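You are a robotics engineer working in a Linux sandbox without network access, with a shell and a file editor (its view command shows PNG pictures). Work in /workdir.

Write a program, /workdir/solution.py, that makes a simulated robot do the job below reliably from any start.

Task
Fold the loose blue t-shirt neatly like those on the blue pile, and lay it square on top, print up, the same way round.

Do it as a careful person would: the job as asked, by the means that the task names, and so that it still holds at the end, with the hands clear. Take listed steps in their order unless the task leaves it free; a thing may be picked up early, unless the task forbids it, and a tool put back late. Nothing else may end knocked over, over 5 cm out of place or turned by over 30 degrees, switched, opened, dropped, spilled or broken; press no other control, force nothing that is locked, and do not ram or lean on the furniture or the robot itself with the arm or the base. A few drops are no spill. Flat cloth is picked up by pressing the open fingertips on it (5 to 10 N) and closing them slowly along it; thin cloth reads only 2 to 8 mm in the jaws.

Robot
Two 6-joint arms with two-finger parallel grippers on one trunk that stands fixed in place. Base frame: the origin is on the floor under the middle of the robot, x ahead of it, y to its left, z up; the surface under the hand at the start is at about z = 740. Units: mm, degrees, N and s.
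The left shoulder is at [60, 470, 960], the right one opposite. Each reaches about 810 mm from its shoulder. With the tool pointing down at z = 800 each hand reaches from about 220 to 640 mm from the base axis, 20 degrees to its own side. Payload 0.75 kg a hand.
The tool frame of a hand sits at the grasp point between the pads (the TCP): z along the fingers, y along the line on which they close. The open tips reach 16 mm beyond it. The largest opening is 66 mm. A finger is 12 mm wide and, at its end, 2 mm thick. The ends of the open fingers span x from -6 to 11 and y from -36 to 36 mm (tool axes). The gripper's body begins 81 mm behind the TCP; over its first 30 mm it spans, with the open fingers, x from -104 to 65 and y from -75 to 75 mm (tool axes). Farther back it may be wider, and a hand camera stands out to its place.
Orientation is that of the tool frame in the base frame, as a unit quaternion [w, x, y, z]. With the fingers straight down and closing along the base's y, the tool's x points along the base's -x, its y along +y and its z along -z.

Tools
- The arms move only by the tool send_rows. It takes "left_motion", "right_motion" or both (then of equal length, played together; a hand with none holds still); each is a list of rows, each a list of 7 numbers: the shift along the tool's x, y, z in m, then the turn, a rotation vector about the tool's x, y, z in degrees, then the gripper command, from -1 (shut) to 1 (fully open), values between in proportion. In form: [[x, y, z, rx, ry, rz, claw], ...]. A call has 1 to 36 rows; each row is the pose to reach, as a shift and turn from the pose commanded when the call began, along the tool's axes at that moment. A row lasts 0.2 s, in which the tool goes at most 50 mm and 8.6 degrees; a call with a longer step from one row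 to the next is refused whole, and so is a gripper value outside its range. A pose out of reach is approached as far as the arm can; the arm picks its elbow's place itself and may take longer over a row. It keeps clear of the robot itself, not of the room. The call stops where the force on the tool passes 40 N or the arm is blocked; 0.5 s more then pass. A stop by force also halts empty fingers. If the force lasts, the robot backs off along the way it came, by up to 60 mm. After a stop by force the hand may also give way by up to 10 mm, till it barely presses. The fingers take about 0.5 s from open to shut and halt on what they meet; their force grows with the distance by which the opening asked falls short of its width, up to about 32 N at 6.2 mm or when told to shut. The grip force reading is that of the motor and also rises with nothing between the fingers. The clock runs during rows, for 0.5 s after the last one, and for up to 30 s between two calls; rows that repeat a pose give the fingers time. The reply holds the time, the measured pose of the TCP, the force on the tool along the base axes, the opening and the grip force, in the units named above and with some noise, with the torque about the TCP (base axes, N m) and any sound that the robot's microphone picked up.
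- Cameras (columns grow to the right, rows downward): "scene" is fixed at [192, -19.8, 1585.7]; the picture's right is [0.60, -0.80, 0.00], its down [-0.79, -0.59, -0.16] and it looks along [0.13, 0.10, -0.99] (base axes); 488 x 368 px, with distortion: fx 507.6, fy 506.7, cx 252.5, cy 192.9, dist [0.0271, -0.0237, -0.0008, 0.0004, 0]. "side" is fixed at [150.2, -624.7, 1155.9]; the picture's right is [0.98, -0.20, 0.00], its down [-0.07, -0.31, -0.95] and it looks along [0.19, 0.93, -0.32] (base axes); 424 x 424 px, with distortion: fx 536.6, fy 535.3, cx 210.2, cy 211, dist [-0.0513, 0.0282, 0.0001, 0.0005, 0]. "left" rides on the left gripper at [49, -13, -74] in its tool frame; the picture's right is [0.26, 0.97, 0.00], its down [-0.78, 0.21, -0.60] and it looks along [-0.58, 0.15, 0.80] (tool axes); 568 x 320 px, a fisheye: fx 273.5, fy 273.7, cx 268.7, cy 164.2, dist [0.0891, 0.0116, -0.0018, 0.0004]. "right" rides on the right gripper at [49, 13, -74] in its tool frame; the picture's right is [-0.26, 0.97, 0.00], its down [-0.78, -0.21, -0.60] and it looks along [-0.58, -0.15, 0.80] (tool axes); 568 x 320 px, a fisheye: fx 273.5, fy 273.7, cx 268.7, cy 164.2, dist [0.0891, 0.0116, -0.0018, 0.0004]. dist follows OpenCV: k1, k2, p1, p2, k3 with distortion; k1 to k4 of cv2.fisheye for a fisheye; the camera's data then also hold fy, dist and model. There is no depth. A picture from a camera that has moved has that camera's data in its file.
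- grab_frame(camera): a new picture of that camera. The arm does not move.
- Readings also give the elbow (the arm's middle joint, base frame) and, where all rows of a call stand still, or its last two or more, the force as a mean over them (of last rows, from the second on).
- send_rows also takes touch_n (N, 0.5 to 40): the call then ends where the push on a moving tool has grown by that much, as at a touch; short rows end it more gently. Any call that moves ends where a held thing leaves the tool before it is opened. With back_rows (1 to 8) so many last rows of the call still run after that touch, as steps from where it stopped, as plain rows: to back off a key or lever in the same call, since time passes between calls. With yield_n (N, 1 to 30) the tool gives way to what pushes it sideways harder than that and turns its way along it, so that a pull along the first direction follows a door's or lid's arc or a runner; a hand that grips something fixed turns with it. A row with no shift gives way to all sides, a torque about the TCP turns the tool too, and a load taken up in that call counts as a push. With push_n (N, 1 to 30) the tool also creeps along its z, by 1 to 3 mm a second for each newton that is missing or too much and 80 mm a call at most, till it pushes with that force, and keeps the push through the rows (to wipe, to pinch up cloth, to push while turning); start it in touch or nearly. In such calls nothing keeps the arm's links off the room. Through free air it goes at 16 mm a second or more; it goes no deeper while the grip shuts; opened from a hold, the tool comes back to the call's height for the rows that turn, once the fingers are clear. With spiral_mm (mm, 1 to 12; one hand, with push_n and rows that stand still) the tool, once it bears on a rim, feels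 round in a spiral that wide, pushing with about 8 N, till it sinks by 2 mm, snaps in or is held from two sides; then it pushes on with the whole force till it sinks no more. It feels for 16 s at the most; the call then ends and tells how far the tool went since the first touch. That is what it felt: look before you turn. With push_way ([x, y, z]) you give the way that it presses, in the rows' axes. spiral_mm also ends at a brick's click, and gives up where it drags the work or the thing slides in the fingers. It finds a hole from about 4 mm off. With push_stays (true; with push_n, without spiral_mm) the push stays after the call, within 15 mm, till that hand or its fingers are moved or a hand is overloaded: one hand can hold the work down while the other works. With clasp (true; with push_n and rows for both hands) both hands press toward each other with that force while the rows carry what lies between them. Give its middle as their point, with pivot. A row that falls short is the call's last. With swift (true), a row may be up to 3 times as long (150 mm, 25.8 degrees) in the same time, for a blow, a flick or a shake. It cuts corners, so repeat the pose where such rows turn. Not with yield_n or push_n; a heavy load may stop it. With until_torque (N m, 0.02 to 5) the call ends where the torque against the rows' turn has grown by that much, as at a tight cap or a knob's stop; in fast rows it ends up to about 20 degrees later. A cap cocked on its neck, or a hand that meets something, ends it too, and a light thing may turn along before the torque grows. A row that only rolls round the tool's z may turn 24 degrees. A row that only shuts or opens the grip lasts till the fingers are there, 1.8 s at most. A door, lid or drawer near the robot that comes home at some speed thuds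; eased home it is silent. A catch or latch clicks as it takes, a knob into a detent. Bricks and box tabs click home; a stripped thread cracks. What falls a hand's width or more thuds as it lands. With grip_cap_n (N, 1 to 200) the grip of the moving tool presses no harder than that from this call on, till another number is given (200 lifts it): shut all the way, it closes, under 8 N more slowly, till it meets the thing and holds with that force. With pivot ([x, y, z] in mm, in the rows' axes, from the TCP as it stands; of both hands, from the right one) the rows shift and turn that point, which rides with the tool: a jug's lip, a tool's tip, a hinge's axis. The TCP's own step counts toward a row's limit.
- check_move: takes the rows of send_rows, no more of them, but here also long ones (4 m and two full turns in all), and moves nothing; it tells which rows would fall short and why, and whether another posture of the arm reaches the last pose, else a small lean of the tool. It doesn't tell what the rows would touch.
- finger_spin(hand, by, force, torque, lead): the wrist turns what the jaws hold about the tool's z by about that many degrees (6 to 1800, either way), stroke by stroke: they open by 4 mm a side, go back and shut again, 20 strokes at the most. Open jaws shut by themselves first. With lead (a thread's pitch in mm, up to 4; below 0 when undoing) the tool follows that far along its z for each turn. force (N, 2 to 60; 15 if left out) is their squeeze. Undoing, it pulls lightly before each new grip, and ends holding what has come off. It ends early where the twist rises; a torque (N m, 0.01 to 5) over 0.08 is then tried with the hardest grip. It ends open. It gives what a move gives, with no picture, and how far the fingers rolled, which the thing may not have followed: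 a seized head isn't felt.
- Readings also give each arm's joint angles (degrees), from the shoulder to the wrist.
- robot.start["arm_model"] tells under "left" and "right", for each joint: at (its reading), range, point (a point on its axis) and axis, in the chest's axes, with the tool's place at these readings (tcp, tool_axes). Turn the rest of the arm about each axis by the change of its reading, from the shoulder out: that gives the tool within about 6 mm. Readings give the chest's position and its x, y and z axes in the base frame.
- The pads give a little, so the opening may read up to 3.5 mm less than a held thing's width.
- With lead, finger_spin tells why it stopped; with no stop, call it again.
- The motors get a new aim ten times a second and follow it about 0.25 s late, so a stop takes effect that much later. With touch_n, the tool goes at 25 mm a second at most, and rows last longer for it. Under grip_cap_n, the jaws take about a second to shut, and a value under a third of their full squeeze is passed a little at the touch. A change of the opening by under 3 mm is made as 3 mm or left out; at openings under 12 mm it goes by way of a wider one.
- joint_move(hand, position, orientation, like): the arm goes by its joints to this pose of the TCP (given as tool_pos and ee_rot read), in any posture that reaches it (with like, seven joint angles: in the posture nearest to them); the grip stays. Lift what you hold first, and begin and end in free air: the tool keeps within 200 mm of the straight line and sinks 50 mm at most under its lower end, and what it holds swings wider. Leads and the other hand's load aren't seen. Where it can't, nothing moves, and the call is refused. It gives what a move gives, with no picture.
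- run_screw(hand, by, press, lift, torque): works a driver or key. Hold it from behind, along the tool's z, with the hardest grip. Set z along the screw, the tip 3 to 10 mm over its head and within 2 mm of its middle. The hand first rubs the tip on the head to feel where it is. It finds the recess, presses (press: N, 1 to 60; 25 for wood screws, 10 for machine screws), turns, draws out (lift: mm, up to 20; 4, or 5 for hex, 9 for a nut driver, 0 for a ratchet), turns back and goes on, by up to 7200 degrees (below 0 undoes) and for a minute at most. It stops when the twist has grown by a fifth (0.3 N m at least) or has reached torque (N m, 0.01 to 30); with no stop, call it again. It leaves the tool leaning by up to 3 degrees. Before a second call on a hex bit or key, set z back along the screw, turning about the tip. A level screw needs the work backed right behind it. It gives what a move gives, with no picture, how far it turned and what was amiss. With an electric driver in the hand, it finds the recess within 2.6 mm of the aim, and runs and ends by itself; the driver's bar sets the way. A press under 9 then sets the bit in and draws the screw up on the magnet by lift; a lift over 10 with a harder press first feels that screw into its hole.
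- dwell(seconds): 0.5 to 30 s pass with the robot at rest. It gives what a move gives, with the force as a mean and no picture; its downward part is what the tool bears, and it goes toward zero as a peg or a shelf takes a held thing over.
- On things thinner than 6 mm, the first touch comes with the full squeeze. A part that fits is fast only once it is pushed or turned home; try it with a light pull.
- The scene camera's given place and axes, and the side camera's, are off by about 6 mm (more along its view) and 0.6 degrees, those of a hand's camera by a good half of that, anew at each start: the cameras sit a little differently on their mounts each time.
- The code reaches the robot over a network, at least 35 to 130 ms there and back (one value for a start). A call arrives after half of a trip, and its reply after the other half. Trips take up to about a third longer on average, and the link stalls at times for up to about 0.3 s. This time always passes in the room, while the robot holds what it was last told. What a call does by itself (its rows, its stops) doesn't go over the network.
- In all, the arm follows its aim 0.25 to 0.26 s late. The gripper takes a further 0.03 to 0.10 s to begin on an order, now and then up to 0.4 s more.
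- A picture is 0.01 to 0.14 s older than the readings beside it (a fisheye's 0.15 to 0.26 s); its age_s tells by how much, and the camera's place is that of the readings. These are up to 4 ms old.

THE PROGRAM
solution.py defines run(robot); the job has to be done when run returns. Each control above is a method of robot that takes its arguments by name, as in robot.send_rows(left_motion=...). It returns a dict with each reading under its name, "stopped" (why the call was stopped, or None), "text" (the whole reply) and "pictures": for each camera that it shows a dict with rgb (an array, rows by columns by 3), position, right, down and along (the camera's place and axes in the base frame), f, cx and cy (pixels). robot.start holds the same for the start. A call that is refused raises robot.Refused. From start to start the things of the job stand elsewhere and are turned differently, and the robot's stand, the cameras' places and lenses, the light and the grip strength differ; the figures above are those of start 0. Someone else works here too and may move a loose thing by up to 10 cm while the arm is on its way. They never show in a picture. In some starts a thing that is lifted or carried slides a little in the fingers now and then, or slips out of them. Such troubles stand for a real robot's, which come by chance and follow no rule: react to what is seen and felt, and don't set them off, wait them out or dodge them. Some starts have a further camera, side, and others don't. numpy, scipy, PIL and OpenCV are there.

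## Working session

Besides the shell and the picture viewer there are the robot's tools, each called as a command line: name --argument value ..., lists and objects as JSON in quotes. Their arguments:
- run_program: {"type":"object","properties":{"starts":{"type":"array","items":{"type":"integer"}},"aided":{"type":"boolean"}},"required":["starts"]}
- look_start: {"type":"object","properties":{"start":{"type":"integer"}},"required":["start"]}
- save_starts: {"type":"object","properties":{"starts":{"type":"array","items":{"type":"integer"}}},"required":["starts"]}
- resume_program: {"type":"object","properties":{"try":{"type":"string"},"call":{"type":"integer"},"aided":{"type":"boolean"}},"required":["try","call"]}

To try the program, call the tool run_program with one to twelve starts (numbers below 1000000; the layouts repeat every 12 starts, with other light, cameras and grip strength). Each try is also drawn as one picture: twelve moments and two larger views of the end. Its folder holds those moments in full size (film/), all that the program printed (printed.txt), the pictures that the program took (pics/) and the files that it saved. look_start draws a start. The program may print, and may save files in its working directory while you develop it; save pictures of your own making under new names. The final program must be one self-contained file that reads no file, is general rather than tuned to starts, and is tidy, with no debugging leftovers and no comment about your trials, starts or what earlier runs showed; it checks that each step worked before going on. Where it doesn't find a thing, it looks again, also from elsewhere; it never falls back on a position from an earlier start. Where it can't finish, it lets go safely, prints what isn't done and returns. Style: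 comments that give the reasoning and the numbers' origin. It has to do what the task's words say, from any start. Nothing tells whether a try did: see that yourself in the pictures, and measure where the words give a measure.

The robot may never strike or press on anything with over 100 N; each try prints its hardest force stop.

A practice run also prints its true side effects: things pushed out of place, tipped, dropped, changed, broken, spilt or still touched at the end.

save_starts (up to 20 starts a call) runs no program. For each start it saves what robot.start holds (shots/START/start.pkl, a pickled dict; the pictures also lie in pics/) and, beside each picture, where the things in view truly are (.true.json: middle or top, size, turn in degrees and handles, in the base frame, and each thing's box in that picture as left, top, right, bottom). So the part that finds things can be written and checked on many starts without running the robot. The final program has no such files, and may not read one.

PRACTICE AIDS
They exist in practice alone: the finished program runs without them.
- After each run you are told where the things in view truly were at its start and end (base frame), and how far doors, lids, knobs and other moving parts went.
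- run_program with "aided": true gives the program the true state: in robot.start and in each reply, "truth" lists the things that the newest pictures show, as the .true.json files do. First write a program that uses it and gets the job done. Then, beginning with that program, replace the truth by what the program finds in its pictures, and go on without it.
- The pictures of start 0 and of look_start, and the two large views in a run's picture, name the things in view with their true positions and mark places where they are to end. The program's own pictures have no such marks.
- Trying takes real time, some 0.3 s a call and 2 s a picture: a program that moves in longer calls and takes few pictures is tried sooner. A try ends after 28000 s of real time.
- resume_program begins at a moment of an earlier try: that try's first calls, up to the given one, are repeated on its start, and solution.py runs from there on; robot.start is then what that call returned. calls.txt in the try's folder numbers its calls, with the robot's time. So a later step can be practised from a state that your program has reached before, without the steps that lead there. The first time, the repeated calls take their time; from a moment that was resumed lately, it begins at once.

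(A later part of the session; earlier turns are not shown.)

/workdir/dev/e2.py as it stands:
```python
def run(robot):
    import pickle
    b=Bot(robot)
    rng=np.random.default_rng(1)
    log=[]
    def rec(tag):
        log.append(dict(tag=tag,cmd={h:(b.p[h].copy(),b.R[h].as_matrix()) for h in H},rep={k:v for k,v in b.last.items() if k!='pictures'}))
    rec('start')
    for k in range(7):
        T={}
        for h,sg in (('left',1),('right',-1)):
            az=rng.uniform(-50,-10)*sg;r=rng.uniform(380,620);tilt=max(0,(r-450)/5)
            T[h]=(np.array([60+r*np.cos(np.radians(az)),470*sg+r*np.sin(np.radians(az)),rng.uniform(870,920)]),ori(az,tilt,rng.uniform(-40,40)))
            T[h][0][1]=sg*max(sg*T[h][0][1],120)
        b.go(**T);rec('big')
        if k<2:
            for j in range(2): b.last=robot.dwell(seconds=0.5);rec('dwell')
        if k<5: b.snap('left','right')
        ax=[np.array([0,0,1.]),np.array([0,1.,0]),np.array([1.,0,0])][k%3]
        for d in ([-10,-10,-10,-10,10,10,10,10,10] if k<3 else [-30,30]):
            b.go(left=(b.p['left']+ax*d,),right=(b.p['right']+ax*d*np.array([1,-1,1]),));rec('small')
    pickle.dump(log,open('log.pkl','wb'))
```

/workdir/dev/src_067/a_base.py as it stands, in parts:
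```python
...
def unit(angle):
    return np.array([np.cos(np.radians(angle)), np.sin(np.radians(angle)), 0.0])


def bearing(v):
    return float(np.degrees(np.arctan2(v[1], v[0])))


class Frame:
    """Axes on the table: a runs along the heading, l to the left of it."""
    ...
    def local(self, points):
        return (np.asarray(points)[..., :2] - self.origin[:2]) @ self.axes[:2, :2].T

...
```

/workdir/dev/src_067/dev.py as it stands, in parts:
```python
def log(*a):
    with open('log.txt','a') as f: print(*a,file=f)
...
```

```bash
cd /workdir && cat src/d_fold.py
```

```text
# ----------------------------------------------------------------- folding

# The shirts on the pile are 189 mm wide and 229 mm long. Half of this one is 218 mm long.
HALF_WIDTHS, FOLDED_LENGTH = np.array([94, 89]), 216
SHOULDER_AT = 424       # from the hem to where a side fold meets the shoulder


def hand_on(side):
    return 'left' if side > 0 else 'right'


def dragged(frame, held, pull, spread, middle=240):
    """Where cloth gets to when its point held is pulled along: a plate with even friction.

    The middle of its weight lies so far along its axis, and the weight a mean of spread from there.
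    """
    for _ in range(6):
        arm, step = frame(*held) - frame(middle, 0), pull / 6
        turn = np.degrees(np.cross(arm, step)[2] / (spread ** 2 + arm @ arm))
        frame = Frame(frame(*held) + step, frame.heading + turn).moved(-held[0], -held[1])
    return frame


def drag(arms, hand, pull, turn):
    tip, rot, _ = arms.goal[hand]
    arms.play({hand: [pose(hand, tip + pull * u, Rot.from_euler('z', turn * u, degrees=True) * rot)
                      for u in np.linspace(0, 1, 3 + int(np.linalg.norm(pull) / 15))]})


def mirror(point, line):
    """Where point gets to by a fold along the line through two points."""
    across = unit(bearing(line[1] - line[0]) + 90)[:2]
    return point - 2 * across * (across @ (point - line[0]))


def side_fold(widths, side):
    return np.c_[(0, SHOULDER_AT), side * widths]


def fold_side(arms, frame, outline, side, widths, centre):
    """Turns one side over the back by its cuff; the rest of that side follows like a page.

    widths are those to be left at the hem and at the shoulder. With centre, the shirt is first
    pulled by that cuff to the middle between the arms.
    """
    hand = hand_on(side)
    # Across the cuff, one finger 11 mm off the cloth and one 23 mm on it. More stays curled up.
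    cuff = Spot(hand, SHIRT, frame, (315, 237.5 * side), 28 * side, 34, 23)
    pinch(arms, [cuff])
    unmoved(arms, outline, frame, 14)
    held, offset = cuff.got + 17 * cuff.inward, cuff.frame.origin - frame.origin
    arms.play({hand: [pose(hand, cuff.frame(*cuff.got, CLOTH + cuff.rise + 10), cuff.rot)]})
    pull = np.array([0, -frame(SHOULDER_AT, 0)[1] / 1.1, 0])    # the shirt turns a little as it comes
    if centre and side * pull[1] > 15:
        log('pull', pull.round())  #DEV
        goal = dragged(frame, held, pull, 155)
        drag(arms, hand, pull, goal.heading - frame.heading)
        frame = locate(arms.picture('scene'), outline, goal, 60)
        truth('pulled')  #DEV

    # The cloth needs 14 mm to turn up into the jaws. A low arc rolls the fold right down to the hem.
    start, begun = arms.goal[hand][0], bearing(arms.goal[hand][1].apply([-1, 0, 0]))
    end = mirror(held, side_fold(widths, side)) + (VAR['ca'], (14 + VAR['cl']) * side)
    end = frame(*end, CLOTH + cuff.rise + VAR['gap'] + 4 * centre) + offset
    arms.play({hand: [pose(hand, start + (end - start) * (1 - np.cos(u * np.pi)) / 2
                           + np.sin(u * np.pi) * (VAR['bow'] * frame.axes[0] + [0, 0, VAR['arc']]),
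                           posture(begun + (frame.heading - 28 * side - begun) * u))
                      for u in np.linspace(0, 1, 17)]})

    # A fold can be drawn in but not pushed out, so it is laid wide and then drawn in by sight.
    for tries in range(3):
        show(arms, 'end', [hand])  #DEV
        picture = arms.picture('scene')
        frame = locate(picture, outline, frame, 30, skip=side)
        truth('hold%d' % centre)  #DEV
        a, width = edge_beyond(picture, frame.moved(0, 0, 90 * side), (50, 220), -side * np.arange(20, 400))
        lies = line_through(-side * a, width, (0, SHOULDER_AT), widths)
        pull = mirror(held, side_fold(np.minimum(lies, widths), side)) - mirror(held, side_fold(lies, side))
        log('  lies', lies.round(), 'wish', np.round(widths), 'pull', pull.round(), [(int(-side * a[i]), int(width[i])) for i in range(0, len(a), 50)])  #DEV
        if (lies - widths).max() < 6 or tries == 2:
            break
        drag(arms, hand, pull @ frame.axes[:2] * min(1, 25 / np.linalg.norm(pull)), 0)
    let_go(arms, [hand], 34)
    arms.park([hand])
    # The hands' errors are their own, so the mean of both cuffs' offsets is that of the scene camera.
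    learnt = offset / 2 if centre else offset
    arms.scene_error += learnt
    return frame.shifted(learnt), lies


def one_side_folded(side, widths):
    """The outline with that side folded in, to these widths from the hem to the shoulder."""
    return np.r_[np.c_[np.linspace(0, SHOULDER_AT, len(widths)), widths], SHIRT[5:]] * [1, side]


def fold_first_side(arms):
    frame = locate(arms.picture('scene'), SHIRT, Frame((220, 0), 0), 200, 48)
    # A hand reaches across the shirt only if it lies toward that hand's side.
    side = 1 if frame(330, 0)[1] > 0 else -1
    return side, *fold_side(arms, frame, SHIRT, side, HALF_WIDTHS, False)


def fold_second_side(arms, side, frame, lies):
    """Folds the side opposite to this one, so far that the two together leave the right width."""
    picture, outline = arms.picture('scene'), one_side_folded(side, lies)
    frame = locate(picture, SHIRT, locate(picture, outline, frame, 120), 9, 2, skip=side)
    rim = silhouette(picture, outline, frame)
    first = np.array([side_at(rim, side, a) for a in (40, 200, 360)])
    log('first', first.round())  #DEV
    truth('first')  #DEV
    widths = np.clip(2 * HALF_WIDTHS - first[[0, 2]], HALF_WIDTHS - 6, HALF_WIDTHS + 4)
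    return fold_side(arms, frame, one_side_folded(side, first), -side, widths, True)[0]


def find_strip(arms, frame):
    """The frame of the shirt with both sides folded (origin at the middle of the hem), and its rim."""
    picture = arms.picture('scene')
    frame = locate(picture, STRIP, frame, 120, z=TABLE + 8)
    for _ in range(2):
        rim = silhouette(picture, STRIP, frame)
        near, far = [(side_at(rim, 1, a) - side_at(rim, -1, a)) / 2 for a in (70, 360)]
        hem = np.median(rim[(abs(rim[:, 1]) < 60) & (rim[:, 0] < 200), 0])
        frame = frame.moved(70, near, bearing((290, far - near))).moved(hem - 70, 0)
    rim = silhouette(picture, STRIP, frame)
    log('strip', frame.origin[:2].round(), round(frame.heading, 1), 'len', rim[:, 0].max().round(),  #DEV
        'w', [round(side_at(rim, 1, a) + side_at(rim, -1, a)) for a in (35, 120, 220, 300, 380)], 'off', round(off_station(frame, 0), 1))  #DEV
    return frame, rim


def off_station(frame, spare, margin=0):
    """By how many millimetres the strip misses the place where both hands can fold it in half.

    Leaning as far as it may, a hand reaches 712 mm from its shoulder, of which 24 are kept for
    its error. At the hem it must keep off the base plate.
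    """
    far = max(np.linalg.norm((frame(410, 80 * SIDE[h]) - SHOULDER[h])[:2]) for h in HANDS) - 688 + margin
    near = 175 - min(frame(0, l)[0] for l in (-80, 80))
    return np.linalg.norm(np.maximum([far + spare, near + spare, 3 * (abs(frame.heading) - 9) + spare], 0))


def draw_back(arms, frame, margin):
    """Pulls the strip by a corner of the hem until its far end is in reach. Pushed cloth would buckle."""
    frame, rim = find_strip(arms, frame)
    truth('second')  #DEV
    for _ in range(3):
        if off_station(frame, 0, margin) < 2:
            break
        plans = [(side, length * unit(frame.heading + side * slant)) for side in (1, -1)
                 for length in range(10, 130, 5) for slant in range(90, 201, 10)]
        side, pull = min(plans, key=lambda plan: off_station(dragged(frame, (35, 80 * plan[0]), plan[1], 125), 9, margin)
                         + 0.1 * np.linalg.norm(plan[1]))
        goal, width = dragged(frame, (35, 80 * side), pull, 125), side_at(rim, side, 35)
        if off_station(goal, 0, margin) > off_station(frame, 0, margin) - 2:
            break
        log('pull', side, pull.round(), 'to', goal.origin.round(), round(goal.heading))  #DEV
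        corner = Spot(hand_on(side), rim, frame, (35, width * side), -180 * side, 36, 24, z=TABLE + 6, least=16, roll=2, straight=True)
        pinch(arms, [corner], within=9)
        arms.play({corner.hand: [pose(corner.hand, corner.frame(*corner.got, CLOTH + corner.rise + 10), corner.rot)]})
        drag(arms, corner.hand, pull, goal.heading - frame.heading)
        let_go(arms, [corner.hand], 36)
        arms.park([corner.hand])
        frame, rim = find_strip(arms, goal)
    truth('drawn')  #DEV
    return frame, rim


def overlap(arms, frame, rim, corners, expected):
    """How far each held corner has still to go toward the hem, and how far the two lie to the left."""
    picture, lanes = arms.picture('scene'), np.arange(-75, 76)
    truth('land')  #DEV
    # The whole shirt may have slid, so the hem is measured too. The round fold is widest 15 mm up.
    _, hem = edge_beyond(picture, frame.moved(0, 0, 180), (-45, 40), lanes, TABLE + 4)
    hem = -np.median(hem) if len(hem) > 20 else 10
    l, fold = edge_beyond(picture, frame, (hem + 196, hem + 290), lanes, TABLE + 15)
    lengths = line_through(l, fold - hem, (40, -40), np.full(2, expected))

    # Each hand's camera shows how far inside the lower layer's edge its tips are.
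    inside = []
    for s in corners:
        side, tip = SIDE[s.hand], frame.local(arms.tip(s.hand))
        _, edge = edge_beyond(arms.picture(s.hand), frame.moved(0, 0, 90 * side), (45, 150),
                              -side * (tip[0] + np.arange(-35, 20)), TABLE + 5)
        taken = side_at(rim, side, 385) - side * s.got[1]
        inside.append(np.median(edge) - side * tip[1] - taken if len(edge) > 5 else np.nan)
        log('  inside', s.hand, len(edge), np.round(inside[-1]), 'taken', round(taken), 'tip', tip.round())  #DEV
    # Where only one edge shows, that hand is brought to its own place.
    inside = np.where(np.isnan(inside), -VAR['ll'], inside)
    log('  fold', lengths.round(1), len(l), 'hem', hem, 'aside', round((inside[1] - inside[0]) / 2, 1))  #DEV
    return np.clip(2 * (lengths - FOLDED_LENGTH), 0, 30), np.clip((inside[1] - inside[0]) / 2, -15, 15)


def take_corners(arms, frame):
    """Pinches both shoulder corners. If that fails they may lie farther out than they looked, so they are drawn nearer."""
    for margin in (4, 18, 30):
        frame, rim = draw_back(arms, frame, margin)
        corners = [Spot(hand_on(side), rim, frame, rim[np.argmax(rim @ unit(45 * side)[:2])], -45 * side, 44,
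                        VAR['deep'][side < 0], z=TABLE + 7) for side in (1, -1)]
        log('corners', [s.edge.round() for s in corners])  #DEV
        try:
            # The thick corner curls up round a pressing finger, which blurs the look taken in touch.
            pinch(arms, corners, within=13, thinnest=1.8)
            return frame, rim, corners
        except Trouble as trouble:
            log('TROUBLE corners', trouble)  #DEV
            arms.clear()
    raise Trouble('the shoulder corners could not be taken')


def fold_in_half(arms, frame):
    """Lays the collar end over the hem, by both shoulder corners, which brings the print up."""
    frame, rim, corners = take_corners(arms, frame)
    unmoved(arms, STRIP, frame, 32, TABLE + 8)
    wish, paths = np.array([(FOLDED_LENGTH, -80), (FOLDED_LENGTH, 80)]), {}
    for s in corners:
        side, paths[s.hand] = SIDE[s.hand], []
        # The bend and the turn up into the jaws take 20 mm, and 14 more are left to be drawn in by sight.
        start = s.frame(*s.got, CLOTH + s.rise + 12)
        end = frame(*(mirror(s.got, wish) + (54, VAR['ll'] * side)), CLOTH + VAR['lz'])
        for u in np.linspace(0, 1, 25):
            tip = start + (end - start) * (1 - np.cos(u * np.pi)) / 2 + np.sin(u * np.pi) * np.array([0, -6 * side, VAR['lh']])
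            # Each hand turns as its corner does, and lands leaning inward, which keeps the two apart.
            k = np.clip((u - 0.1) / 0.7, 0, 1)
            tilt = tilt_of(s.rot) * (1 - k) + 34 * k + 8 * np.sin(k * np.pi)
            paths[s.hand].append(pose(s.hand, tip, posture(frame.heading + s.azimuth * (1 - k) - 128 * side * k, tilt)))
    arms.play(paths)

    for tries in range(3):
        show(arms, 'land')  #DEV
        ahead, aside = overlap(arms, frame, rim, corners, FOLDED_LENGTH + 7 * (tries == 0))
        if (ahead.max() < 5 and abs(aside) < 3.5) or tries == 2:
            break
        arms.play({h: [pose(h, *arms.nudge(h, np.array([-by, -aside]) @ frame.axes[:2] * u)) for u in (0.3, 0.7, 1)]
                   for h, by in zip(HANDS, ahead)})
    let_go(arms, HANDS, 34)
    arms.play({h: [pose(h, frame(120, SIDE[h] * 170, CLOTH + 170), posture(frame.heading - 110 * SIDE[h], 36), 34)] for h in HANDS})
    arms.park()
    return frame.moved(FOLDED_LENGTH, 0, 180)
```

```bash
cd /workdir && cat src/e_lay.py src/f_run.py src/x3.py src/dev.py
```

```text
# ------------------------------------------------------------------ laying

# The frame of a folded shirt has its origin in the middle of the fold and heads for the collar.
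FOLDED = mirrored([(0, 94.5), (205, 94.5), (217, 68), (229, 53), (218, 25), (215, 0)])     # on the pile
PACKET = mirrored([(0, 92), (FOLDED_LENGTH, 92)])                                          # this one
CAMERA = np.array([47.0, -13.0, -90.0])     # the left hand's camera from its tips, tool axes
PILE_TOP = TABLE + 62       # three shirts of 21 mm
# Lifted by its side, the shirt's open corner droops, and the pile's wall would tuck it under. So the
# shirt is towed on this much too far out, where that corner hangs past the pile, and drawn back after.
OVERHANG = 60
CRAB = 5
BALANCE = 95        # from the fold to abreast of the middle of the weight


def find_packet(arms, frame):
    """The frame and the rim of the folded shirt, which lies about in this frame, and its rainbow's place."""
    picture = arms.picture('scene')
    frame = locate(picture, PACKET, frame, 120, 32, TABLE + 14)
    rim = silhouette(picture, PACKET, frame, TABLE + 14)
    fold = np.median(rim[(abs(rim[:, 1]) < 60) & (rim[:, 0] < 100), 0])
    log('packet', frame.moved(fold, 0).origin[:2].round(), frame.heading, np.ptp(rim, axis=0).round())  #DEV
    return frame.moved(fold, 0), rim - (fold, 0), picture


def look_down(arms, place):
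    """A picture from straight above this place; the camera looks down when the hand leans by 45 degrees."""
    rot = posture(90, -45)
    tip = np.r_[place[:2], 1130] - rot.apply(CAMERA)
    # Coming always from the same side, the joints' play lies the same way in each picture.
    arms.play({'left': [pose('left', tip + (40, -40, -30), posture(80, -37), 66), pose('left', tip, rot, 66)]})
    return arms.picture('left')


def find_pile(arms):
    """The frame of the pile's top shirt, to within the few centimetres that a hand's camera is off."""
    for place in ((380, 460), (380, 660), (560, 460), (560, 660), (380, 280)):
        for _ in range(3):
            picture = look_down(arms, place)
            frame, fit = match(picture, FOLDED, Frame(place, 0).moved(-115, 0), (115, 0), 260, 180, range(-90, 90, 6), 6, PILE_TOP)
            log('pile?', place, frame(115, 0)[:2].round(), frame.heading, round(fit, 2))  #DEV
            if fit < 0.6 or np.linalg.norm(frame(115, 0)[:2] - place) < 45:
                break
            place = frame(115, 0)[:2]
        frame, fit = match(picture, FOLDED, frame, (115, 0), 170, 12, np.arange(-6, 6.1), 1.5, PILE_TOP)
        log('pile', frame(115, 0)[:2].round(), frame.heading, round(fit, 2))  #DEV
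        truth('pile')  #DEV
        if fit > 0.8:
            # The rainbow stands 55 mm from the fold; the other way round it would lie beyond the middle.
            if rainbow(picture, frame, PILE_TOP).origin[0] > 100:
                raise Trouble('the pile heads toward the robot')
            return frame
    raise Trouble('the pile was not found')


def survey_pile(arms, frame):
    """The pile's frame as the left hand reads it in the posture in which it lays the shirt down."""
    far = Spot('left', FOLDED, frame, (205, 94.5), 0, 66, 43, PILE_TOP, PILE_TOP)
    shoulder = sight(arms, far, (120, 70, 30))
    near = Spot('left', FOLDED, far.frame, (40, 94.5), 0, 66, 43, PILE_TOP, PILE_TOP, straight=True)
    heading = bearing(shoulder - sight(arms, near, (30,)))
    arms.play({'left': near.above([90])})
    log('survey', Frame(shoulder, heading)(-90, -94.5).round(), round(heading, 1))  #DEV
    return Frame(shoulder, heading).moved(-205, -94.5)


def turn_round(arms, frame, pile):
    """Tows the shirt by the middle of its fold to the pile's right, and swings it round there."""
    arms.park(['left'])
    frame, rim, _ = find_packet(arms, frame)
    grip = Spot('left', rim, frame, (0, 0), -270, 44, 27, z=TABLE + 12, thick=30, roll=4, straight=True)
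    pinch(arms, [grip], within=7)
    unmoved(arms, PACKET, frame, 36, TABLE + 14)
    ell, low = 165, TABLE + 25
    start, goal = grip.frame(ell + grip.got[0], grip.got[1]), pile(ell + OVERHANG + 315 * np.tan(np.radians(CRAB)), -315)
    goal[0] = np.clip(goal[0], 410, 560)
    while pile.local(goal)[1] > -315:
        goal[1] -= 2
    way, heading = bearing(goal - start), max(pile.heading, -8)
    axles = ([(start, t) for t in np.linspace(frame.heading - 180, way, 8)]
             + [(start + (goal - start) * u, way) for u in np.linspace(0, 1, 10)[1:]]
             + [(goal, t) for t in np.linspace(way, heading + 188, 22)[1:]])
    arms.play({'left': [pose('left', axle + ell * unit(t) + [0, 0, low], posture(t - 90), spare=35) for axle, t in axles]})
    show(arms, 'turned', ['left'])  #DEV
    let_go(arms, ['left'], 40)
    arms.play({'left': [pose('left', np.r_[goal[:2], TABLE + 190], posture(20), 66)]})
    arms.park(['left'])
    return Frame(goal, heading).moved(-ell, 0)


def take_side(arms, frame, rim):
    """Pinches both halves at the shirt's left side, abreast of the middle of its weight."""
    corner = Spot('left', rim, frame, (0, side_at(rim, 1, 30)), 0, 44, 26, z=TABLE + 18, thick=30, roll=4)
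    sight(arms, corner, (90, 50, 24))
    grip = Spot('left', rim, corner.frame, (BALANCE, side_at(rim, 1, BALANCE)), 0, 66, VAR['sb'],
                z=TABLE + 12, thick=30, roll=4, straight=True)
    # One half alone reads about 4 mm in the jaws, and would be pulled off the other.
    pinch(arms, [grip], within=7, thinnest=5.5, give=10)
    unmoved(arms, PACKET, frame, 36, TABLE + 14)
    log('got', grip.got.round(), (grip.frame.origin - frame.origin).round())  #DEV
    return grip


def tow_onto(arms, frame, pile):
    """Tows the shirt by its side up onto the pile. It follows like a trailer, with its axle 130 mm behind."""
    frame, rim, _ = find_packet(arms, frame)
    truth('round')  #DEV
    pile = survey_pile(arms, pile)
    log('P', pile.origin, pile.heading, 'W', frame.origin, frame.heading)  #DEV
    grip, ell = take_side(arms, frame, rim), 130
    begun, arrive = grip.frame.heading + 90, pile.heading + 90 + CRAB
    last = grip.got[1] + VAR['fin']
    start, end = grip.frame(*grip.got) - (2 + ell) * unit(begun), pile(grip.got[0] + OVERHANG, last) - ell * unit(arrive)
    u = np.linspace(0, 1, 200)[:, None]
    span = np.linalg.norm(end - start)
    axle = ((1 - u) ** 3 * start + 3 * u * (1 - u) ** 2 * (start + 0.2 * span * unit(begun))
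            + 3 * u ** 2 * (1 - u) * (end - 0.6 * span * unit(arrive)) + u ** 3 * end)
    travel = np.array([bearing(step) for step in np.gradient(axle, axis=0)])
    tips = axle + ell * np.array([unit(t) for t in travel])
    across = pile.local(tips)[:, 1]
    tips[:, 2] = PILE_TOP + np.interp(across, *np.transpose(VAR['climb'] + [(last - 18, VAR['hi']), (last, 18)]))
    length = np.r_[0, np.cumsum(np.linalg.norm(np.diff(tips, axis=0), axis=1))]
    picks = np.searchsorted(length, np.linspace(0, length[-1] - 1e-6, 2 + int(length[-1] / 34)))
    arms.play({'left': [pose('left', tips[i], posture(travel[i] - 90 + grip.azimuth), spare=35) for i in picks]})
    show(arms, 'laid', ['left'])  #DEV
    let_go(arms, ['left'], 40)
    return pile


def on_pile(picture, pile, mark):
    """The shirt's frame in the pile's axes. Blue on blue it is hard to see, but its rainbow stands at mark on it."""
    # Towing draws the upper half, and the rainbow with it, 10 mm toward the fold.
    return rainbow(picture, pile, PILE_TOP + 28).moved(VAR['pa'] - mark[0], -mark[1])


def misfit(lies):
    """How far the corners of a shirt with this frame, in the pile's axes, are from lying evenly on it."""
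    return np.linalg.norm(lies(*PACKET.T)[:, :2] - PACKET - (6, 0), axis=1)


def best_draw(lies):
    """The place on the fold to take, and the pull, that leave the shirt squarest. Off the middle, a pull turns it."""
    def end(l, pull):
        return dragged(lies, (18, l), pull, 65, BALANCE)

    plans = [(l, np.array([6 - lies.origin[0], aside, 0])) for l in range(-55, 41, 5) for aside in range(-30, 31, 6)]
    plans = [(l, pull + (6 - end(l, pull).origin[0], 0, 0)) for l, pull in plans]
    return min(plans, key=lambda plan: (misfit(end(*plan)) ** 2).mean() + (plan[0] / 8) ** 2)


def view_pile(arms, pile, mark):
    """Where the pile is in the pictures from above it, by its near end, which still shows; and how the shirt lies on it."""
    picture = look_down(arms, pile(95, 0))
    truth('over')  #DEV
    seen, fit = match(picture, FOLDED, pile, (20, 0), 130, 45, range(-14, 15, 2), 1.5, PILE_TOP, focus=60)
    lies = on_pile(picture, seen, mark)
    log('over', (seen(20, 0) - pile(20, 0)).round(), round(seen.heading - pile.heading), round(fit, 2), 'lies', lies.origin[:2].round(), lies.heading)  #DEV
    if fit < 0.7 or abs(lies(BALANCE, 0)[1]) > 60:
        raise Trouble('the shirt did not get onto the pile')
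    return seen, lies


def draw_fold(arms, pile, lies):
    """Draws the shirt by its fold toward the pile's."""
    l, pull = best_draw(lies)
    log('draw', l, pull.round())  #DEV
    # In this posture the hand finds its own frame of the pile, from the near left corner.
    grip = Spot('left', FOLDED, pile, (0, 94.5), 90, VAR['po'], 0, PILE_TOP + 12, PILE_TOP, thick=20, roll=4)
    grip.at = np.array([0, 60.0])
    sight(arms, grip, (90, 50, 24))
    # The side that was towed lies thicker, which puts the middle of the drag 11 mm to the left.
    grip.edge, grip.straight, grip.at = np.array([0, 45.0]), True, lies(VAR['pb'] - VAR['po'] / 2, l + VAR['pl'])[:2]
    pinch(arms, [grip], within=7)
    arms.play({'left': [pose('left', grip.frame(*(grip.got + u * pull[:2]), grip.top + grip.rise + 14), grip.rot)
                        for u in np.linspace(0, 1, 6)]})
    show(arms, 'drawn', ['left'])  #DEV
    let_go(arms, ['left'], 40)


def draw_square(arms, pile, mark):
    """Draws the shirt back until it lies square on the pile."""
    seen, lies = persist(arms, view_pile, pile, mark)
    for _ in range(3):
        if lies.origin[0] < 22:
            break
        try:
            draw_fold(arms, Frame(pile(20, 0), seen.heading).moved(-20, 0), lies)
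        except Trouble as trouble:
            log('TROUBLE draw', trouble)  #DEV
            arms.clear()
        lies = on_pile(look_down(arms, pile(95, 0)), seen, mark)
        log('lies', lies.origin[:2].round(), lies.heading, misfit(lies).round())  #DEV
    truth('end')  #DEV
    look_down(arms, pile(160, 0))  #DEV
    if np.abs(lies(108, 0)[:2] - (114, 0)).max() > 25 or abs(lies.heading) > 15:
        raise Trouble('the shirt does not lie square on the pile')


# ----------------------------------------------------------------- the job

def persist(arms, step, *known):
    """Each step begins by looking, and checks what it sees. So after trouble it can let go and begin again."""
    for tries in range(3):
        try:
            return step(arms, *known)
        except Trouble as trouble:
            log('TROUBLE', step.__name__, trouble)  #DEV
            if tries == 2:
                raise
            arms.clear()


def run(robot):
    VAR.update(OVER(which(robot))); log(VAR)  #DEV
    arms = Arms(robot)
    try:
        arms.park()
        side, frame, lies = persist(arms, fold_first_side)
        frame = persist(arms, fold_second_side, side, frame, lies)
        frame = persist(arms, fold_in_half, frame)
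        frame, _, picture = persist(arms, find_packet, frame)
        truth('half')  #DEV
        mark = rainbow(picture, frame, TABLE + 28).origin[:2]
        pile = persist(arms, find_pile)
        frame = persist(arms, turn_round, frame, pile)
        pile = persist(arms, tow_onto, frame, pile)
        draw_square(arms, pile, mark)
        arms.park()
    except (Trouble, robot.Refused) as trouble:
        print('The shirt is not folded on the pile:', trouble)
        arms.clear()
VAR=dict(cl=13,gap=18,arc=32,ca=7,bow=0,deep=(34,30),ll=-9,lz=30,lh=120,sb=56,fin=17,hi=48,climb=[(-150,-37),(-130,10),(-110,45),(-85,62),(-50,62),(20,55)],po=54,pb=20,pa=10,pl=11)
OVER=lambda k:{}

def log(*a):
    with open('log.txt','a') as f: print(*a,file=f)
def show(arms,tag,hs=HANDS):
    l=arms.last
    log(tag,'t',l['time_s'],*[f"| {h[0]} {arms.goal[h][0].round(0)} e{arms.lag(h).round(0)} F{np.round(l[h+'_contact_force'])} w{l[h+'_gripper_width']}" for h in hs])
TRUTH={};N=[0]
def dev_picture(rep):
    N[0]+='scene' in rep['pictures']
    for t in rep.get('truth',[]):
        if t['name']=='blue t-shirt':TRUTH['shirt']=t
        elif t['centre'][2]>785:TRUTH['pile']=t
def truth(tag):
    log('MARK',tag,N[0])
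    if 'pile' in TRUTH and tag in('pile','pivot','over','laid','end','end2'):log('PILE',tag,TRUTH['pile']['centre'],TRUTH['pile']['yaw']+90)
    if 'shirt' in TRUTH:log('TRUTH',tag,{k:(np.round(v).astype(int).tolist()) for k,v in TRUTH['shirt'].items() if k in('corners','top_z','own_corners','neck')})
def which(robot):
    p=np.array(robot.start['left_tool_pos']);return KEYS[min(KEYS,key=lambda k:np.linalg.norm(p-k))]
```

```bash
cd /workdir && cat s2.sh && cat e2.py && sh s2.sh 067 | head -120 && grep -A3 -E "MARK (land|half|end)" runs/067_start26/log.txt | cut -c1-330
```

```text
for r in $(ls -d runs/$1* | sort -t t -k3 -n); do echo "== ${r#runs/} $(grep -E "TROUBLE|STOP|MISS|SHORT|REBASE|^shut|^strip|^over|^lies|^draw |  fold|^packet" $r/log.txt | sed -E 's/^shut.* (w[0-9.]+) \|.* (w[0-9.]+)$/\1,\2/; s/^shut.* (w[0-9.]+)$/\1/; s/^strip.* w /W/; s/off.*//; s/^over.*lies/over/; s/^packet.* (\[[^]]*\])$/P\1/; s/  fold \[ *([0-9]+)[^ ]* +([0-9]+)[^]]*\] [0-9]+ hem/f\1,\2 h/; s/aside /a/; s/\. /  /g; s/\.\]/]/g' | cut -c1-130 | tr -s ' ' | tr '\n' ';')"; done
# the last top views (over, end) of runs, rectified about the packet's true place, scale 1.2 px/mm
import glob,cv2,numpy as np,re,sys,ast,json
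from geo import *
exec(open('src/a_base.py').read());exec(open('src/b_see.py').read())
ims=[];n=int(sys.argv[3]) if sys.argv[3:] else 2
for r in sorted(sum((glob.glob(f'runs/{q}*') for q in sys.argv[1].split(',')),[]),key=lambda r:(r[:8],int(r.split('start')[1]))):
    L=open(r+'/log.txt').read()
    m=re.findall(r'PILE end \[(\S+), (\S+), \S+ (\S+)',L)
    if not m:continue
    x,y,h=map(float,m[-1]);F=Frame((x,y),h).moved(-114.5,0)
    m0=re.findall(r'PILE \w+ \[(\S+), (\S+), \S+ (\S+)',L)
    T=ast.literal_eval(re.findall(r'TRUTH end (.*)',L)[-1]);c=F.local(np.array(T['corners'],float));c=c[np.lexsort((c[:,1]>0,c[:,0]>110))]
    print(r[5:],'drag',(F.local(np.array([x,y]))-F.local(np.array(m0[0][:2],float))).round(),round(h-float(m0[0][2])),'corners',c.round().astype(int).tolist(),'yaw',round(bearing(c[1]-c[0])-90),'hem',F.local(np.array(T['own_corners'][:2],float)).round().astype(int).tolist(),'neck',F.local(np.array(T['neck'],float)).round(),'top',T['top_z'])
    ps=[p for p in map(loadpic,sorted(glob.glob(r+'/pics/*left.png'))[1:]) if p['position'][2]>1060 and p['along'][2]<-.9]
    for p in [ps[-3],ps[-1]][-n:] if len(ps)>2 else ps[-n:]:
        im=np.ascontiguousarray(plan_view(p,np.ascontiguousarray(p['rgb'][:,:,::-1]),F.moved(125,0),822,160,1)[0][::-1,::-1])
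        cv2.putText(im,r[5:8]+' '+r.split('start')[1],(3,14),0,0.45,(0,255,255),1);im[315:317,10:199]=(0,255,255);im[50:279,3:5]=(0,255,255);ims.append(im)
c=int(sys.argv[2])
while len(ims)%c:ims.append(ims[0]*0)
cv2.imwrite('m.png',np.vstack([np.hstack(ims[i:i+c]) for i in range(0,len(ims),c)]))
== 067_start25 w1.9;w1.9;W[192, 190, 184, 183, 189] ;w3.3;W[190, 191, 188, 186, 189] ;w3.3,w2.2;f221,219 h 19.5 a-7.8;f217,215 h 16.5 a-2.2;P[225 200];P[224 199];w3.7;P[229 193];w9.2;over [69 3] -4.0;draw 5 [-63 0 0];w3.3;lies [ 2 -5] 2.0 [9 7 2 5];
== 067_start26 w2.6;w2.0;W[187, 187, 184, 181, 183] ;w4.3;W[185, 187, 187, 182, 181] ;w3.3,w3.6;f216,217 h 16.5 a0.0;P[222 195];P[223 193];w3.6;P[222 194];w10.6;over [52 -6] 0.0;draw 10 [-46 6 0];w4.3;lies [-6 -8] -2.0 [12 18 22 18];
== 067_start28 w3.3;w2.3;W[184, 187, 186, 184, 186] ;w3.3;W[183, 188, 186, 185, 186] ;w3.6,w2.6;f218,222 h 8.5 a-0.1;f215,218 h 8.5 a0.2;P[221 192];P[222 191];w4.0;P[225 196];w13.9;over [84 2] 6.0;draw -15 [-79 -6 0];w11.9;SHORT ["left hand out of reach, approached as far as the arm can: row 6 (row 6: the arm would meet the robot's body; short by 4.0 ;lies [ 4 -0] -8.0 [11 32 34 15];
== 067_start32 w2.4;w2.4;W[181, 183, 185, 184, 186] ;w3.7;W[180, 185, 186, 184, 185] ;w2.7,w2.7;f225,222 h 14.5 a4.1;f218,215 h 12.5 a2.0;f217,215 h 11.5 a1.8;P[222 198];P[222 197];w3.7;P[232 200];w10.5;over [55 -5] 6.0;draw -10 [-50 6 0];w3.4;lies [-7 1] -2.0 [ 9 12 17 16];
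== 067_start35 w2.3;w2.3;W[192, 193, 188, 186, 186] ;w2.0;W[192, 192, 189, 186, 187] ;w3.2,w3.5;f218,217 h 14.5 a-1.8;P[225 209];P[225 209];w3.5;P[226 212];w7.2;over [ 72 -10] 8.0;draw -10 [-67 6 0];SHORT ["left hand out of reach, approached as far as the arm can: row 9 (row 9: the arm would meet the robot's body; short by 5.0 ;w3.5;lies [-4 -1] -4.0 [ 4 17 24 17];
== 067_start48 w1.8;w2.1;W[190, 189, 185, 184, 186] ;w2.5;W[188, 192, 192, 186, 186] ;w3.1,w0.0;MISS ['right'];w1.8;f217,218 h 16.5 a1.7;P[225 202];P[223 201];w3.5;P[220 197];w9.0;over [60 -6] 6.0;draw -10 [-55 6 0];w3.4;lies [-8 -8] 4.0 [22 22 11 11];
MARK land 13
TRUTH land {'corners': [[232, -160, 751], [440, -136, 748], [413, 53, 742], [203, 25, 757]], 'top_z': 808, 'own_corners': [[232, -139, 747], [208, 17, 748], [313, -78, 751], [375, -98, 765]], 'neck': [301, -39, 771]}
  inside left 0 nan taken 8 tip [71. 72.]
  inside right 0 nan taken 10 tip [ 78. -69.]
--
MARK half 14
TRUTH half {'corners': [[232, -160, 751], [440, -136, 747], [413, 53, 742], [203, 25, 756]], 'top_z': 795, 'own_corners': [[232, -139, 747], [208, 17, 748], [314, -78, 752], [376, -98, 765]], 'neck': [239, -53, 746]}
rainbow 0.55 (array([35., -0.]), -2.0)
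pile? (380, 460) [404. 520.] -30.0 0.96
--
MARK end 18
PILE end [401.0, 509.0, 792.0] -21.0
TRUTH end {'corners': [[462, 377, 801], [522, 538, 811], [329, 631, 819], [264, 461, 805]], 'top_z': 851, 'own_corners': [[499, 518, 808], [470, 402, 807], [417, 525, 814], [368, 573, 822]], 'neck': [466, 480, 819]}
```

```bash
cd /workdir && cat > h2.py <<'EOF'
# hem / neck from the fold on the table (truth), and at the end
import glob,numpy as np,re,sys,ast
exec(open('src/a_base.py').read())
for r in sorted(sum((glob.glob(f'runs/{q}*') for q in sys.argv[1].split(',')),[]),key=lambda r:(r[:8],int(r.split('start')[1]))):
    L=open(r+'/log.txt').read();out=[]
    for tag in ('half','round','over','end'):
        m=re.findall(r'TRUTH %s (.*)'%tag,L)
        if not m:continue
        T=ast.literal_eval(m[-1]);h=np.array(T['own_corners'][:2],float);c=np.array(T['corners'],float);n=np.array(T['neck'],float)
        d=np.linalg.norm((c-h.mean(0))[:,:2],axis=1);f=c[np.argsort(d)[2:]];fm=f.mean(0)
        t=bearing(f[1]-f[0])+90
        if unit(t)@(h.mean(0)-fm)<0:t+=180
        F=Frame(fm,t)
        out.append(f"{tag} hem{F.local(h)[:,0].round().astype(int).tolist()} neck{F.local(n).round().astype(int).tolist()} far{F.local(c[np.argsort(d)[:2]])[:,0].round().astype(int).tolist()}")
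    print(r[5:],' | '.join(out),'mark',re.findall(r'rainbow \S+ \(array\(\[ *(\S+),',L)[:1])
EOF
python h2.py 067,063; grep -h "^land" runs/067_*/log.txt | cut -c1-200
```

```text
063_start13 half hem[206, 211] neck[186, -8] far[215, 217] | round hem[205, 213] neck[185, -7] far[213, 217] | over hem[156, 195] neck[178, 31] far[209, 159] | end hem[194, 214] neck[177, 18] far[222, 203] mark []
063_start15 half hem[211, 210] neck[189, 0] far[217, 212] | round hem[218, 209] neck[188, 2] far[224, 210] | over hem[151, 179] neck[179, 14] far[195, 165] mark []
063_start42 half hem[200, 198] neck[192, -4] far[207, 203] | round hem[210, 200] neck[190, 0] far[216, 202] | over hem[151, 176] neck[167, 21] far[185, 148] | end hem[198, 211] neck[179, 11] far[202, 213] mark []
063_start60 half hem[185, 192] neck[201, -9] far[191, 195] | round hem[187, 189] neck[202, -12] far[193, 193] | over hem[153, 174] neck[180, 6] far[158, 193] | end hem[185, 188] neck[204, -2] far[182, 194] mark []
067_start25 half hem[211, 212] neck[186, -1] far[215, 214] | round hem[214, 216] neck[188, 1] far[220, 219] | over hem[176, 182] neck[174, 19] far[185, 198] | end hem[211, 217] neck[178, 17] far[216, 210] mark ['35.']
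067_start26 half hem[206, 208] neck[187, -15] far[212, 209] | round hem[211, 211] neck[188, -11] far[214, 215] | over hem[157, 190] neck[177, 3] far[205, 175] | end hem[199, 213] neck[182, -1] far[215, 213] mark ['35.']
067_start28 half hem[211, 206] neck[182, -11] far[217, 208] | round hem[216, 208] neck[182, -9] far[223, 208] | over hem[174, 172] neck[169, 1] far[187, 170] | end hem[215, 210] neck[180, -4] far[221, 210] mark ['30.']
067_start32 half hem[210, 204] neck[181, 11] far[213, 213] | round hem[220, 206] neck[181, 11] far[215, 222] | over hem[165, 180] neck[168, 33] far[184, 199] | end hem[209, 216] neck[172, 25] far[213, 219] mark ['34.']
067_start35 half hem[211, 205] neck[187, -13] far[214, 209] | round hem[212, 207] neck[190, -9] far[215, 211] | over hem[174, 173] neck[170, 14] far[167, 188] | end hem[207, 207] neck[182, 7] far[200, 211] mark ['38.']
067_start48 half hem[210, 201] neck[187, -11] far[214, 208] | round hem[210, 203] neck[187, -6] far[215, 210] | over hem[160, 172] neck[171, 14] far[186, 157] | end hem[206, 207] neck[185, 11] far[204, 213] mark ['40.']
land t 85.1 | l [279. 119. 774.] e[ 3. -1.  5.] F[ 2. -0.  4.] w3.0 | r [261. -32. 774.] e[4. 4. 7.] F[1. 1. 4.] w1.9
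land t 86.8 | l [268. 128. 774.] e[ 0.  1. -4.] F[ 8. -6. -6.] w3.0 | r [254. -23. 774.] e[1. 0. 3.] F[-3. -6.  4.] w1.9
land t 76.6 | l [254.  17. 774.] e[ 6. -1.  5.] F[ 2. -1.  4.] w3.0 | r [ 279. -125.  774.] e[4. 3. 6.] F[1. 0. 3.] w3.0
land t 83.1 | l [287. 103. 774.] e[ 5. -3.  6.] F[ 2. -1.  5.] w3.3 | r [264. -50. 774.] e[5. 2. 6.] F[2. 2. 3.] w2.6
land t 84.6 | l [282. 104. 774.] e[ 4. -2.  2.] F[ 4. -3.  1.] w3.3 | r [252. -49. 774.] e[ 3.  0. -1.] F[ 6.  6. -1.] w2.6
land t 88.2 | l [262.  32. 774.] e[ 2. -3.  7.] F[ 2. -1.  5.] w2.4 | r [ 276. -114.  774.] e[3. 2. 6.] F[1. 0. 4.] w2.4
land t 89.8 | l [244.  25. 774.] e[ 2. -2.  1.] F[ 4. -4. -0.] w2.4 | r [ 264. -120.  774.] e[ 1. -0. -4.] F[ 8.  6. -6.] w2.4
land t 91.4 | l [239.  22. 774.] e[ 3. -0. -0.] F[ 4. -5. -1.] w2.4 | r [ 264. -122.  774.] e[-1.  1. -4.] F[ 6.  6. -7.] w2.4
land t 86.3 | l [291. 101. 774.] e[ 4. -0.  5.] F[ 1. -0.  4.] w3.2 | r [285. -59. 774.] e[2. 1. 3.] F[1. 1. 4.] w3.2
land t 91.9 | l [258.  42. 774.] e[ 6. -2.  6.] F[ 1. -1.  3.] w2.7 | r [ 283. -110.  774.] e[3. 1. 7.] F[2. 1. 3.] w1.8
```

```bash
cd /workdir && for r in runs/067*; do echo $r; grep -E "^strip|TRUTH (drawn|land)|^corners|inside|  fold" $r/log.txt | sed -E "s/'corners.*own_corners//" | cut -c1-170 | tail -n +2; done; python - <<'EOF'
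import json
print(json.load(open('shots/0/pics/000_scene.true.json')) if __import__('os').path.exists('shots/0/pics/000_scene.true.json') else __import__('glob').glob('shots/0/*/*'))
EOF
```

```text
runs/067_start25
strip [200.  53.] -6.4 len 440.0 w [190, 191, 188, 186, 189] off 0.0
TRUTH drawn {': [[199, -36, 748], [215, 128, 747], [547, -3, 761], [552, 51, 765]], 'neck': [628, 4, 742]}
corners [array([424.,  90.]), array([416., -98.])]
TRUTH land {': [[214, -28, 747], [233, 131, 747], [378, 72, 746], [349, 15, 745]], 'neck': [253, 55, 774]}
  inside left 15 16.0 taken 11 tip [75. 73.]
  inside right 47 1.0 taken 9 tip [ 74. -73.]
  fold [221.8 219.5] 131 hem 19.5 aside -7.8
TRUTH land {': [[211, -28, 747], [228, 132, 747], [371, 74, 746], [342, 16, 745]], 'neck': [244, 60, 772]}
  inside left 47 10.0 taken 11 tip [60. 83.]
  inside right 45 5.0 taken 9 tip [ 64. -69.]
  fold [217.4 215.9] 107 hem 16.5 aside -2.2
runs/067_start26
strip [198. -64.] 7.4 len 442.0 w [185, 187, 187, 182, 181] off 0.0
TRUTH drawn {': [[217, -140, 747], [190, 16, 748], [539, -53, 758], [534, -9, 777]], 'neck': [625, -13, 742]}
corners [array([424.,  87.]), array([422., -89.])]
TRUTH land {': [[232, -139, 747], [208, 17, 748], [313, -78, 751], [375, -98, 765]], 'neck': [301, -39, 771]}
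  inside left 0 nan taken 8 tip [71. 72.]
  inside right 0 nan taken 10 tip [ 78. -69.]
  fold [216.9 217.3] 92 hem 16.5 aside 0.0
runs/067_start28
strip [208.  34.] -3.7 len 440.0 w [183, 188, 186, 185, 186] off 0.0
TRUTH drawn {': [[207, -51, 748], [210, 84, 747], [529, -34, 757], [544, 57, 766]], 'neck': [630, 7, 742]}
corners [array([420.,  93.]), array([420., -93.])]
TRUTH land {': [[215, -46, 747], [223, 91, 747], [331, -18, 766], [364, -15, 746]], 'neck': [297, 35, 788]}
  inside left 16 14.0 taken 10 tip [79. 72.]
  inside right 33 14.0 taken 4 tip [ 66. -78.]
  fold [218.6 222. ] 93 hem 8.5 aside -0.1
TRUTH land {': [[215, -46, 747], [222, 91, 747], [325, -18, 764], [362, -15, 747]], 'neck': [274, 37, 790]}
  inside left 22 14.0 taken 10 tip [74. 73.]
  inside right 52 14.0 taken 4 tip [ 53. -80.]
  fold [215.9 218.1] 137 hem 8.5 aside 0.2
runs/067_start32
strip [198. -47.] 7.8 len 438.0 w [180, 185, 186, 184, 185] off 0.0
TRUTH drawn {': [[204, -120, 747], [195, 36, 753], [551, -34, 762], [521, 3, 757]], 'neck': [618, 1, 742]}
corners [array([418.,  89.]), array([416., -90.])]
TRUTH land {': [[220, -121, 747], [209, 40, 748], [343, -35, 745], [390, -58, 748]], 'neck': [248, -45, 752]}
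  inside left 0 nan taken 13 tip [77. 66.]
  inside right 20 17.0 taken 7 tip [ 73. -75.]
  fold [225.4 222.8] 135 hem 14.5 aside 4.1
TRUTH land {': [[216, -121, 747], [208, 40, 747], [338, -37, 745], [382, -62, 748]], 'neck': [240, -50, 746]}
  inside left 3 nan taken 13 tip [58. 64.]
  inside right 49 13.0 taken 7 tip [ 56. -81.]
  fold [218.8 215. ] 76 hem 12.5 aside 2.0
TRUTH land {': [[215, -121, 747], [207, 40, 747], [337, -38, 745], [381, -62, 748]], 'neck': [238, -52, 746]}
  inside left 4 nan taken 13 tip [53. 63.]
  inside right 48 13.0 taken 7 tip [ 55. -81.]
  fold [217.3 215. ] 78 hem 11.5 aside 1.8
runs/067_start35
strip [207.  29.] -4.1 len 440.0 w [192, 192, 189, 186, 187] off 0.0
TRUTH drawn {': [[204, -63, 748], [217, 91, 746], [538, -18, 752], [541, 35, 757]], 'neck': [633, -2, 742]}
corners [array([422.,  90.]), array([414., -94.])]
TRUTH land {': [[218, -61, 747], [234, 97, 747], [357, 15, 744], [354, -16, 751]], 'neck': [321, 33, 787]}
  inside left 29 13.0 taken 6 tip [84. 78.]
  inside right 2 nan taken 2 tip [ 86. -82.]
  fold [218.  217.6] 90 hem 14.5 aside -1.8
runs/067_start48
strip [202. -42.] 7.0 len 440.0 w [188, 192, 192, 186, 186] off 0.0
TRUTH drawn {': [[212, -119, 747], [203, 30, 746], [545, 10, 765], [534, 28, 780]], 'neck': [626, 11, 742]}
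corners [array([420.,  93.]), array([420., -93.])]
TRUTH land {': [[231, -120, 748], [220, 30, 746], [325, -8, 745], [380, -64, 756]], 'neck': [289, -15, 776]}
  inside left 25 13.0 taken 7 tip [72. 74.]
  inside right 22 17.0 taken 7 tip [ 76. -77.]
  fold [217.1 218.1] 149 hem 16.5 aside 1.7
{'time_s': 0.0, 'things': [{'name': 'blue t-shirt', 'centre': [457.0, -1.0, 742.0], 'corners': [[304.0, -242.0, 742.0], [657.0, -192.0, 743.0], [469.0, 276.0, 743.0], [180.0, 67.0, 742.0]], 'top_z': 748.0, 'own_corners': [[304.0, -242.0, 742.0], [180.0, 67.0, 742.0], [469.0, 276.0, 743.0], [657.0, -192.0, 743.0]], 'lies_open': 1.0, 'neck': [645.0, 75.0, 742.0], 'box': [212, 19, 506, 304]}, {'name': 'folded blue t-shirt', 'centre': [363.0, 419.0, 792.0], 'size': [189.0, 229.0, 21.0], 'yaw': -88.0, 'tilt': 0, 'foot_top_z': [782.0, 802.0], 'box': [35, 31, 151, 108]}, {'name': 'folded blue t-shirt', 'centre': [376.0, 420.0, 771.0], 'size': [189.0, 229.0, 21.0], 'yaw': -87.0, 'tilt': 0, 'foot_top_z': [758.0, 783.0], 'box': [114, 63, 159, 110]}, {'name': 'folded blue t-shirt', 'centre': [369.0, 423.0, 750.0], 'size': [189.0, 229.0, 21.0], 'yaw': -90.0, 'tilt': 0, 'foot_top_z': [738.0, 762.0], 'box': [47, 54, 170, 115]}]}
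```

```bash
cd /workdir && cat pv.py && cat geo.py | head -40 && python pv.py 067 3
```

```text
# packet views in the strip's last frame: first landing, last landing, released
import glob,cv2,numpy as np,re,sys
from geo import *
exec(open('src/a_base.py').read());exec(open('src/b_see.py').read())
ims=[]
for r in sorted(sum((glob.glob(f'runs/{q}*') for q in sys.argv[1].split(',')),[]),key=lambda r:(r[:8],int(r.split('start')[1]))):
    L=open(r+'/log.txt').read()
    if 'MARK half' not in L:continue
    x,y,h=map(float,re.findall(r'strip \[ *(\S+) +(\S+) *\] (\S+)',L)[-1]);F=Frame((x,y),h)
    sc=sorted(glob.glob(r+'/pics/*scene.png'));n=[int(v) for v in re.findall(r'MARK land (\d+)',L)];col=[]
    for i in ((n[0],n[-1]) if len(sys.argv)<4 else ())+(int(re.findall(r'MARK half (\d+)',L)[-1]),):
        p=loadpic(sc[i]);im=np.ascontiguousarray(plan_view(p,np.ascontiguousarray(p['rgb'][:,:,::-1]),F.moved(110,0),752,140,1)[0][::-1,::-1])
        for a in(0,220):im[250-a,::6]=(0,255,255)
        for l in(-94,94):im[::6,140-l]=(0,255,255)
        cv2.putText(im,r[5:8]+' '+r.split('start')[1],(3,14),0,0.45,(0,255,255),1);col.append(im)
    ims.append(np.vstack(col))
c=int(sys.argv[2])
while len(ims)%c:ims.append(ims[0]*0)
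cv2.imwrite('m.png',np.vstack([np.hstack(ims[i:i+c]) for i in range(0,len(ims),c)]))
import numpy as np,cv2,pickle,json
def project(p,P):
    P=np.asarray(P,float);d=P-np.asarray(p['position'])
    x=d@np.asarray(p['right']);y=d@np.asarray(p['down']);z=d@np.asarray(p['along'])
    k=np.asarray(p.get('dist',[0]*5),float)
    if p.get('model')=='fisheye':
        r=np.hypot(x,y)+1e-9;t=np.arctan2(r,z);t2=t*t
        td=t*(1+t2*(k[0]+t2*(k[1]+t2*(k[2]+t2*k[3]))));a,b=x/r*td,y/r*td;ok=t<1.35
    else:
        ok=z>1;z=np.where(ok,z,1);x=x/z;y=y/z;r2=x*x+y*y;ok&=r2<1.2
        s=1+r2*(k[0]+r2*(k[1]+r2*k[4]))
        a=x*s+2*k[2]*x*y+k[3]*(r2+2*x*x);b=y*s+k[2]*(r2+2*y*y)+2*k[3]*x*y
    return np.where(ok,p['cx']+p['f']*a,-1e4),np.where(ok,p['cy']+p.get('fy',p['f'])*b,-1e4)
def top(p,z=742,xr=(50,850),yr=(-500,750),s=1.0):
    xs=np.arange(xr[1],xr[0],-s);ys=np.arange(yr[1],yr[0],-s)
    Y,X=np.meshgrid(ys,xs);u,v=project(p,np.stack([X,Y,np.full_like(X,z)],-1))
    return cv2.remap(np.ascontiguousarray(p['rgb'][:,:,::-1]),u.astype('f4'),v.astype('f4'),cv2.INTER_CUBIC)
def grid(im,xr=(50,850),yr=(-500,750),s=1.0,step=100):
    for x in range(-1000,1000,step):
        if xr[0]<x<xr[1]:
            r=int((xr[1]-x)/s);im[r,::4]=255;cv2.putText(im,str(x),(0,r),0,0.4,(0,255,255),1)
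    for y in range(-1000,1000,step):
        if yr[0]<y<yr[1]:
            c=int((yr[1]-y)/s);im[::4,c]=255;cv2.putText(im,str(y),(c,10),0,0.4,(0,255,255),1)
    return im
def start(i): return pickle.load(open(f'/workdir/shots/{i}/start.pkl','rb'))
def loadpic(fn):
    p=json.load(open(fn[:-4]+'.json'));p['rgb']=cv2.imread(fn)[:,:,::-1];return p
```

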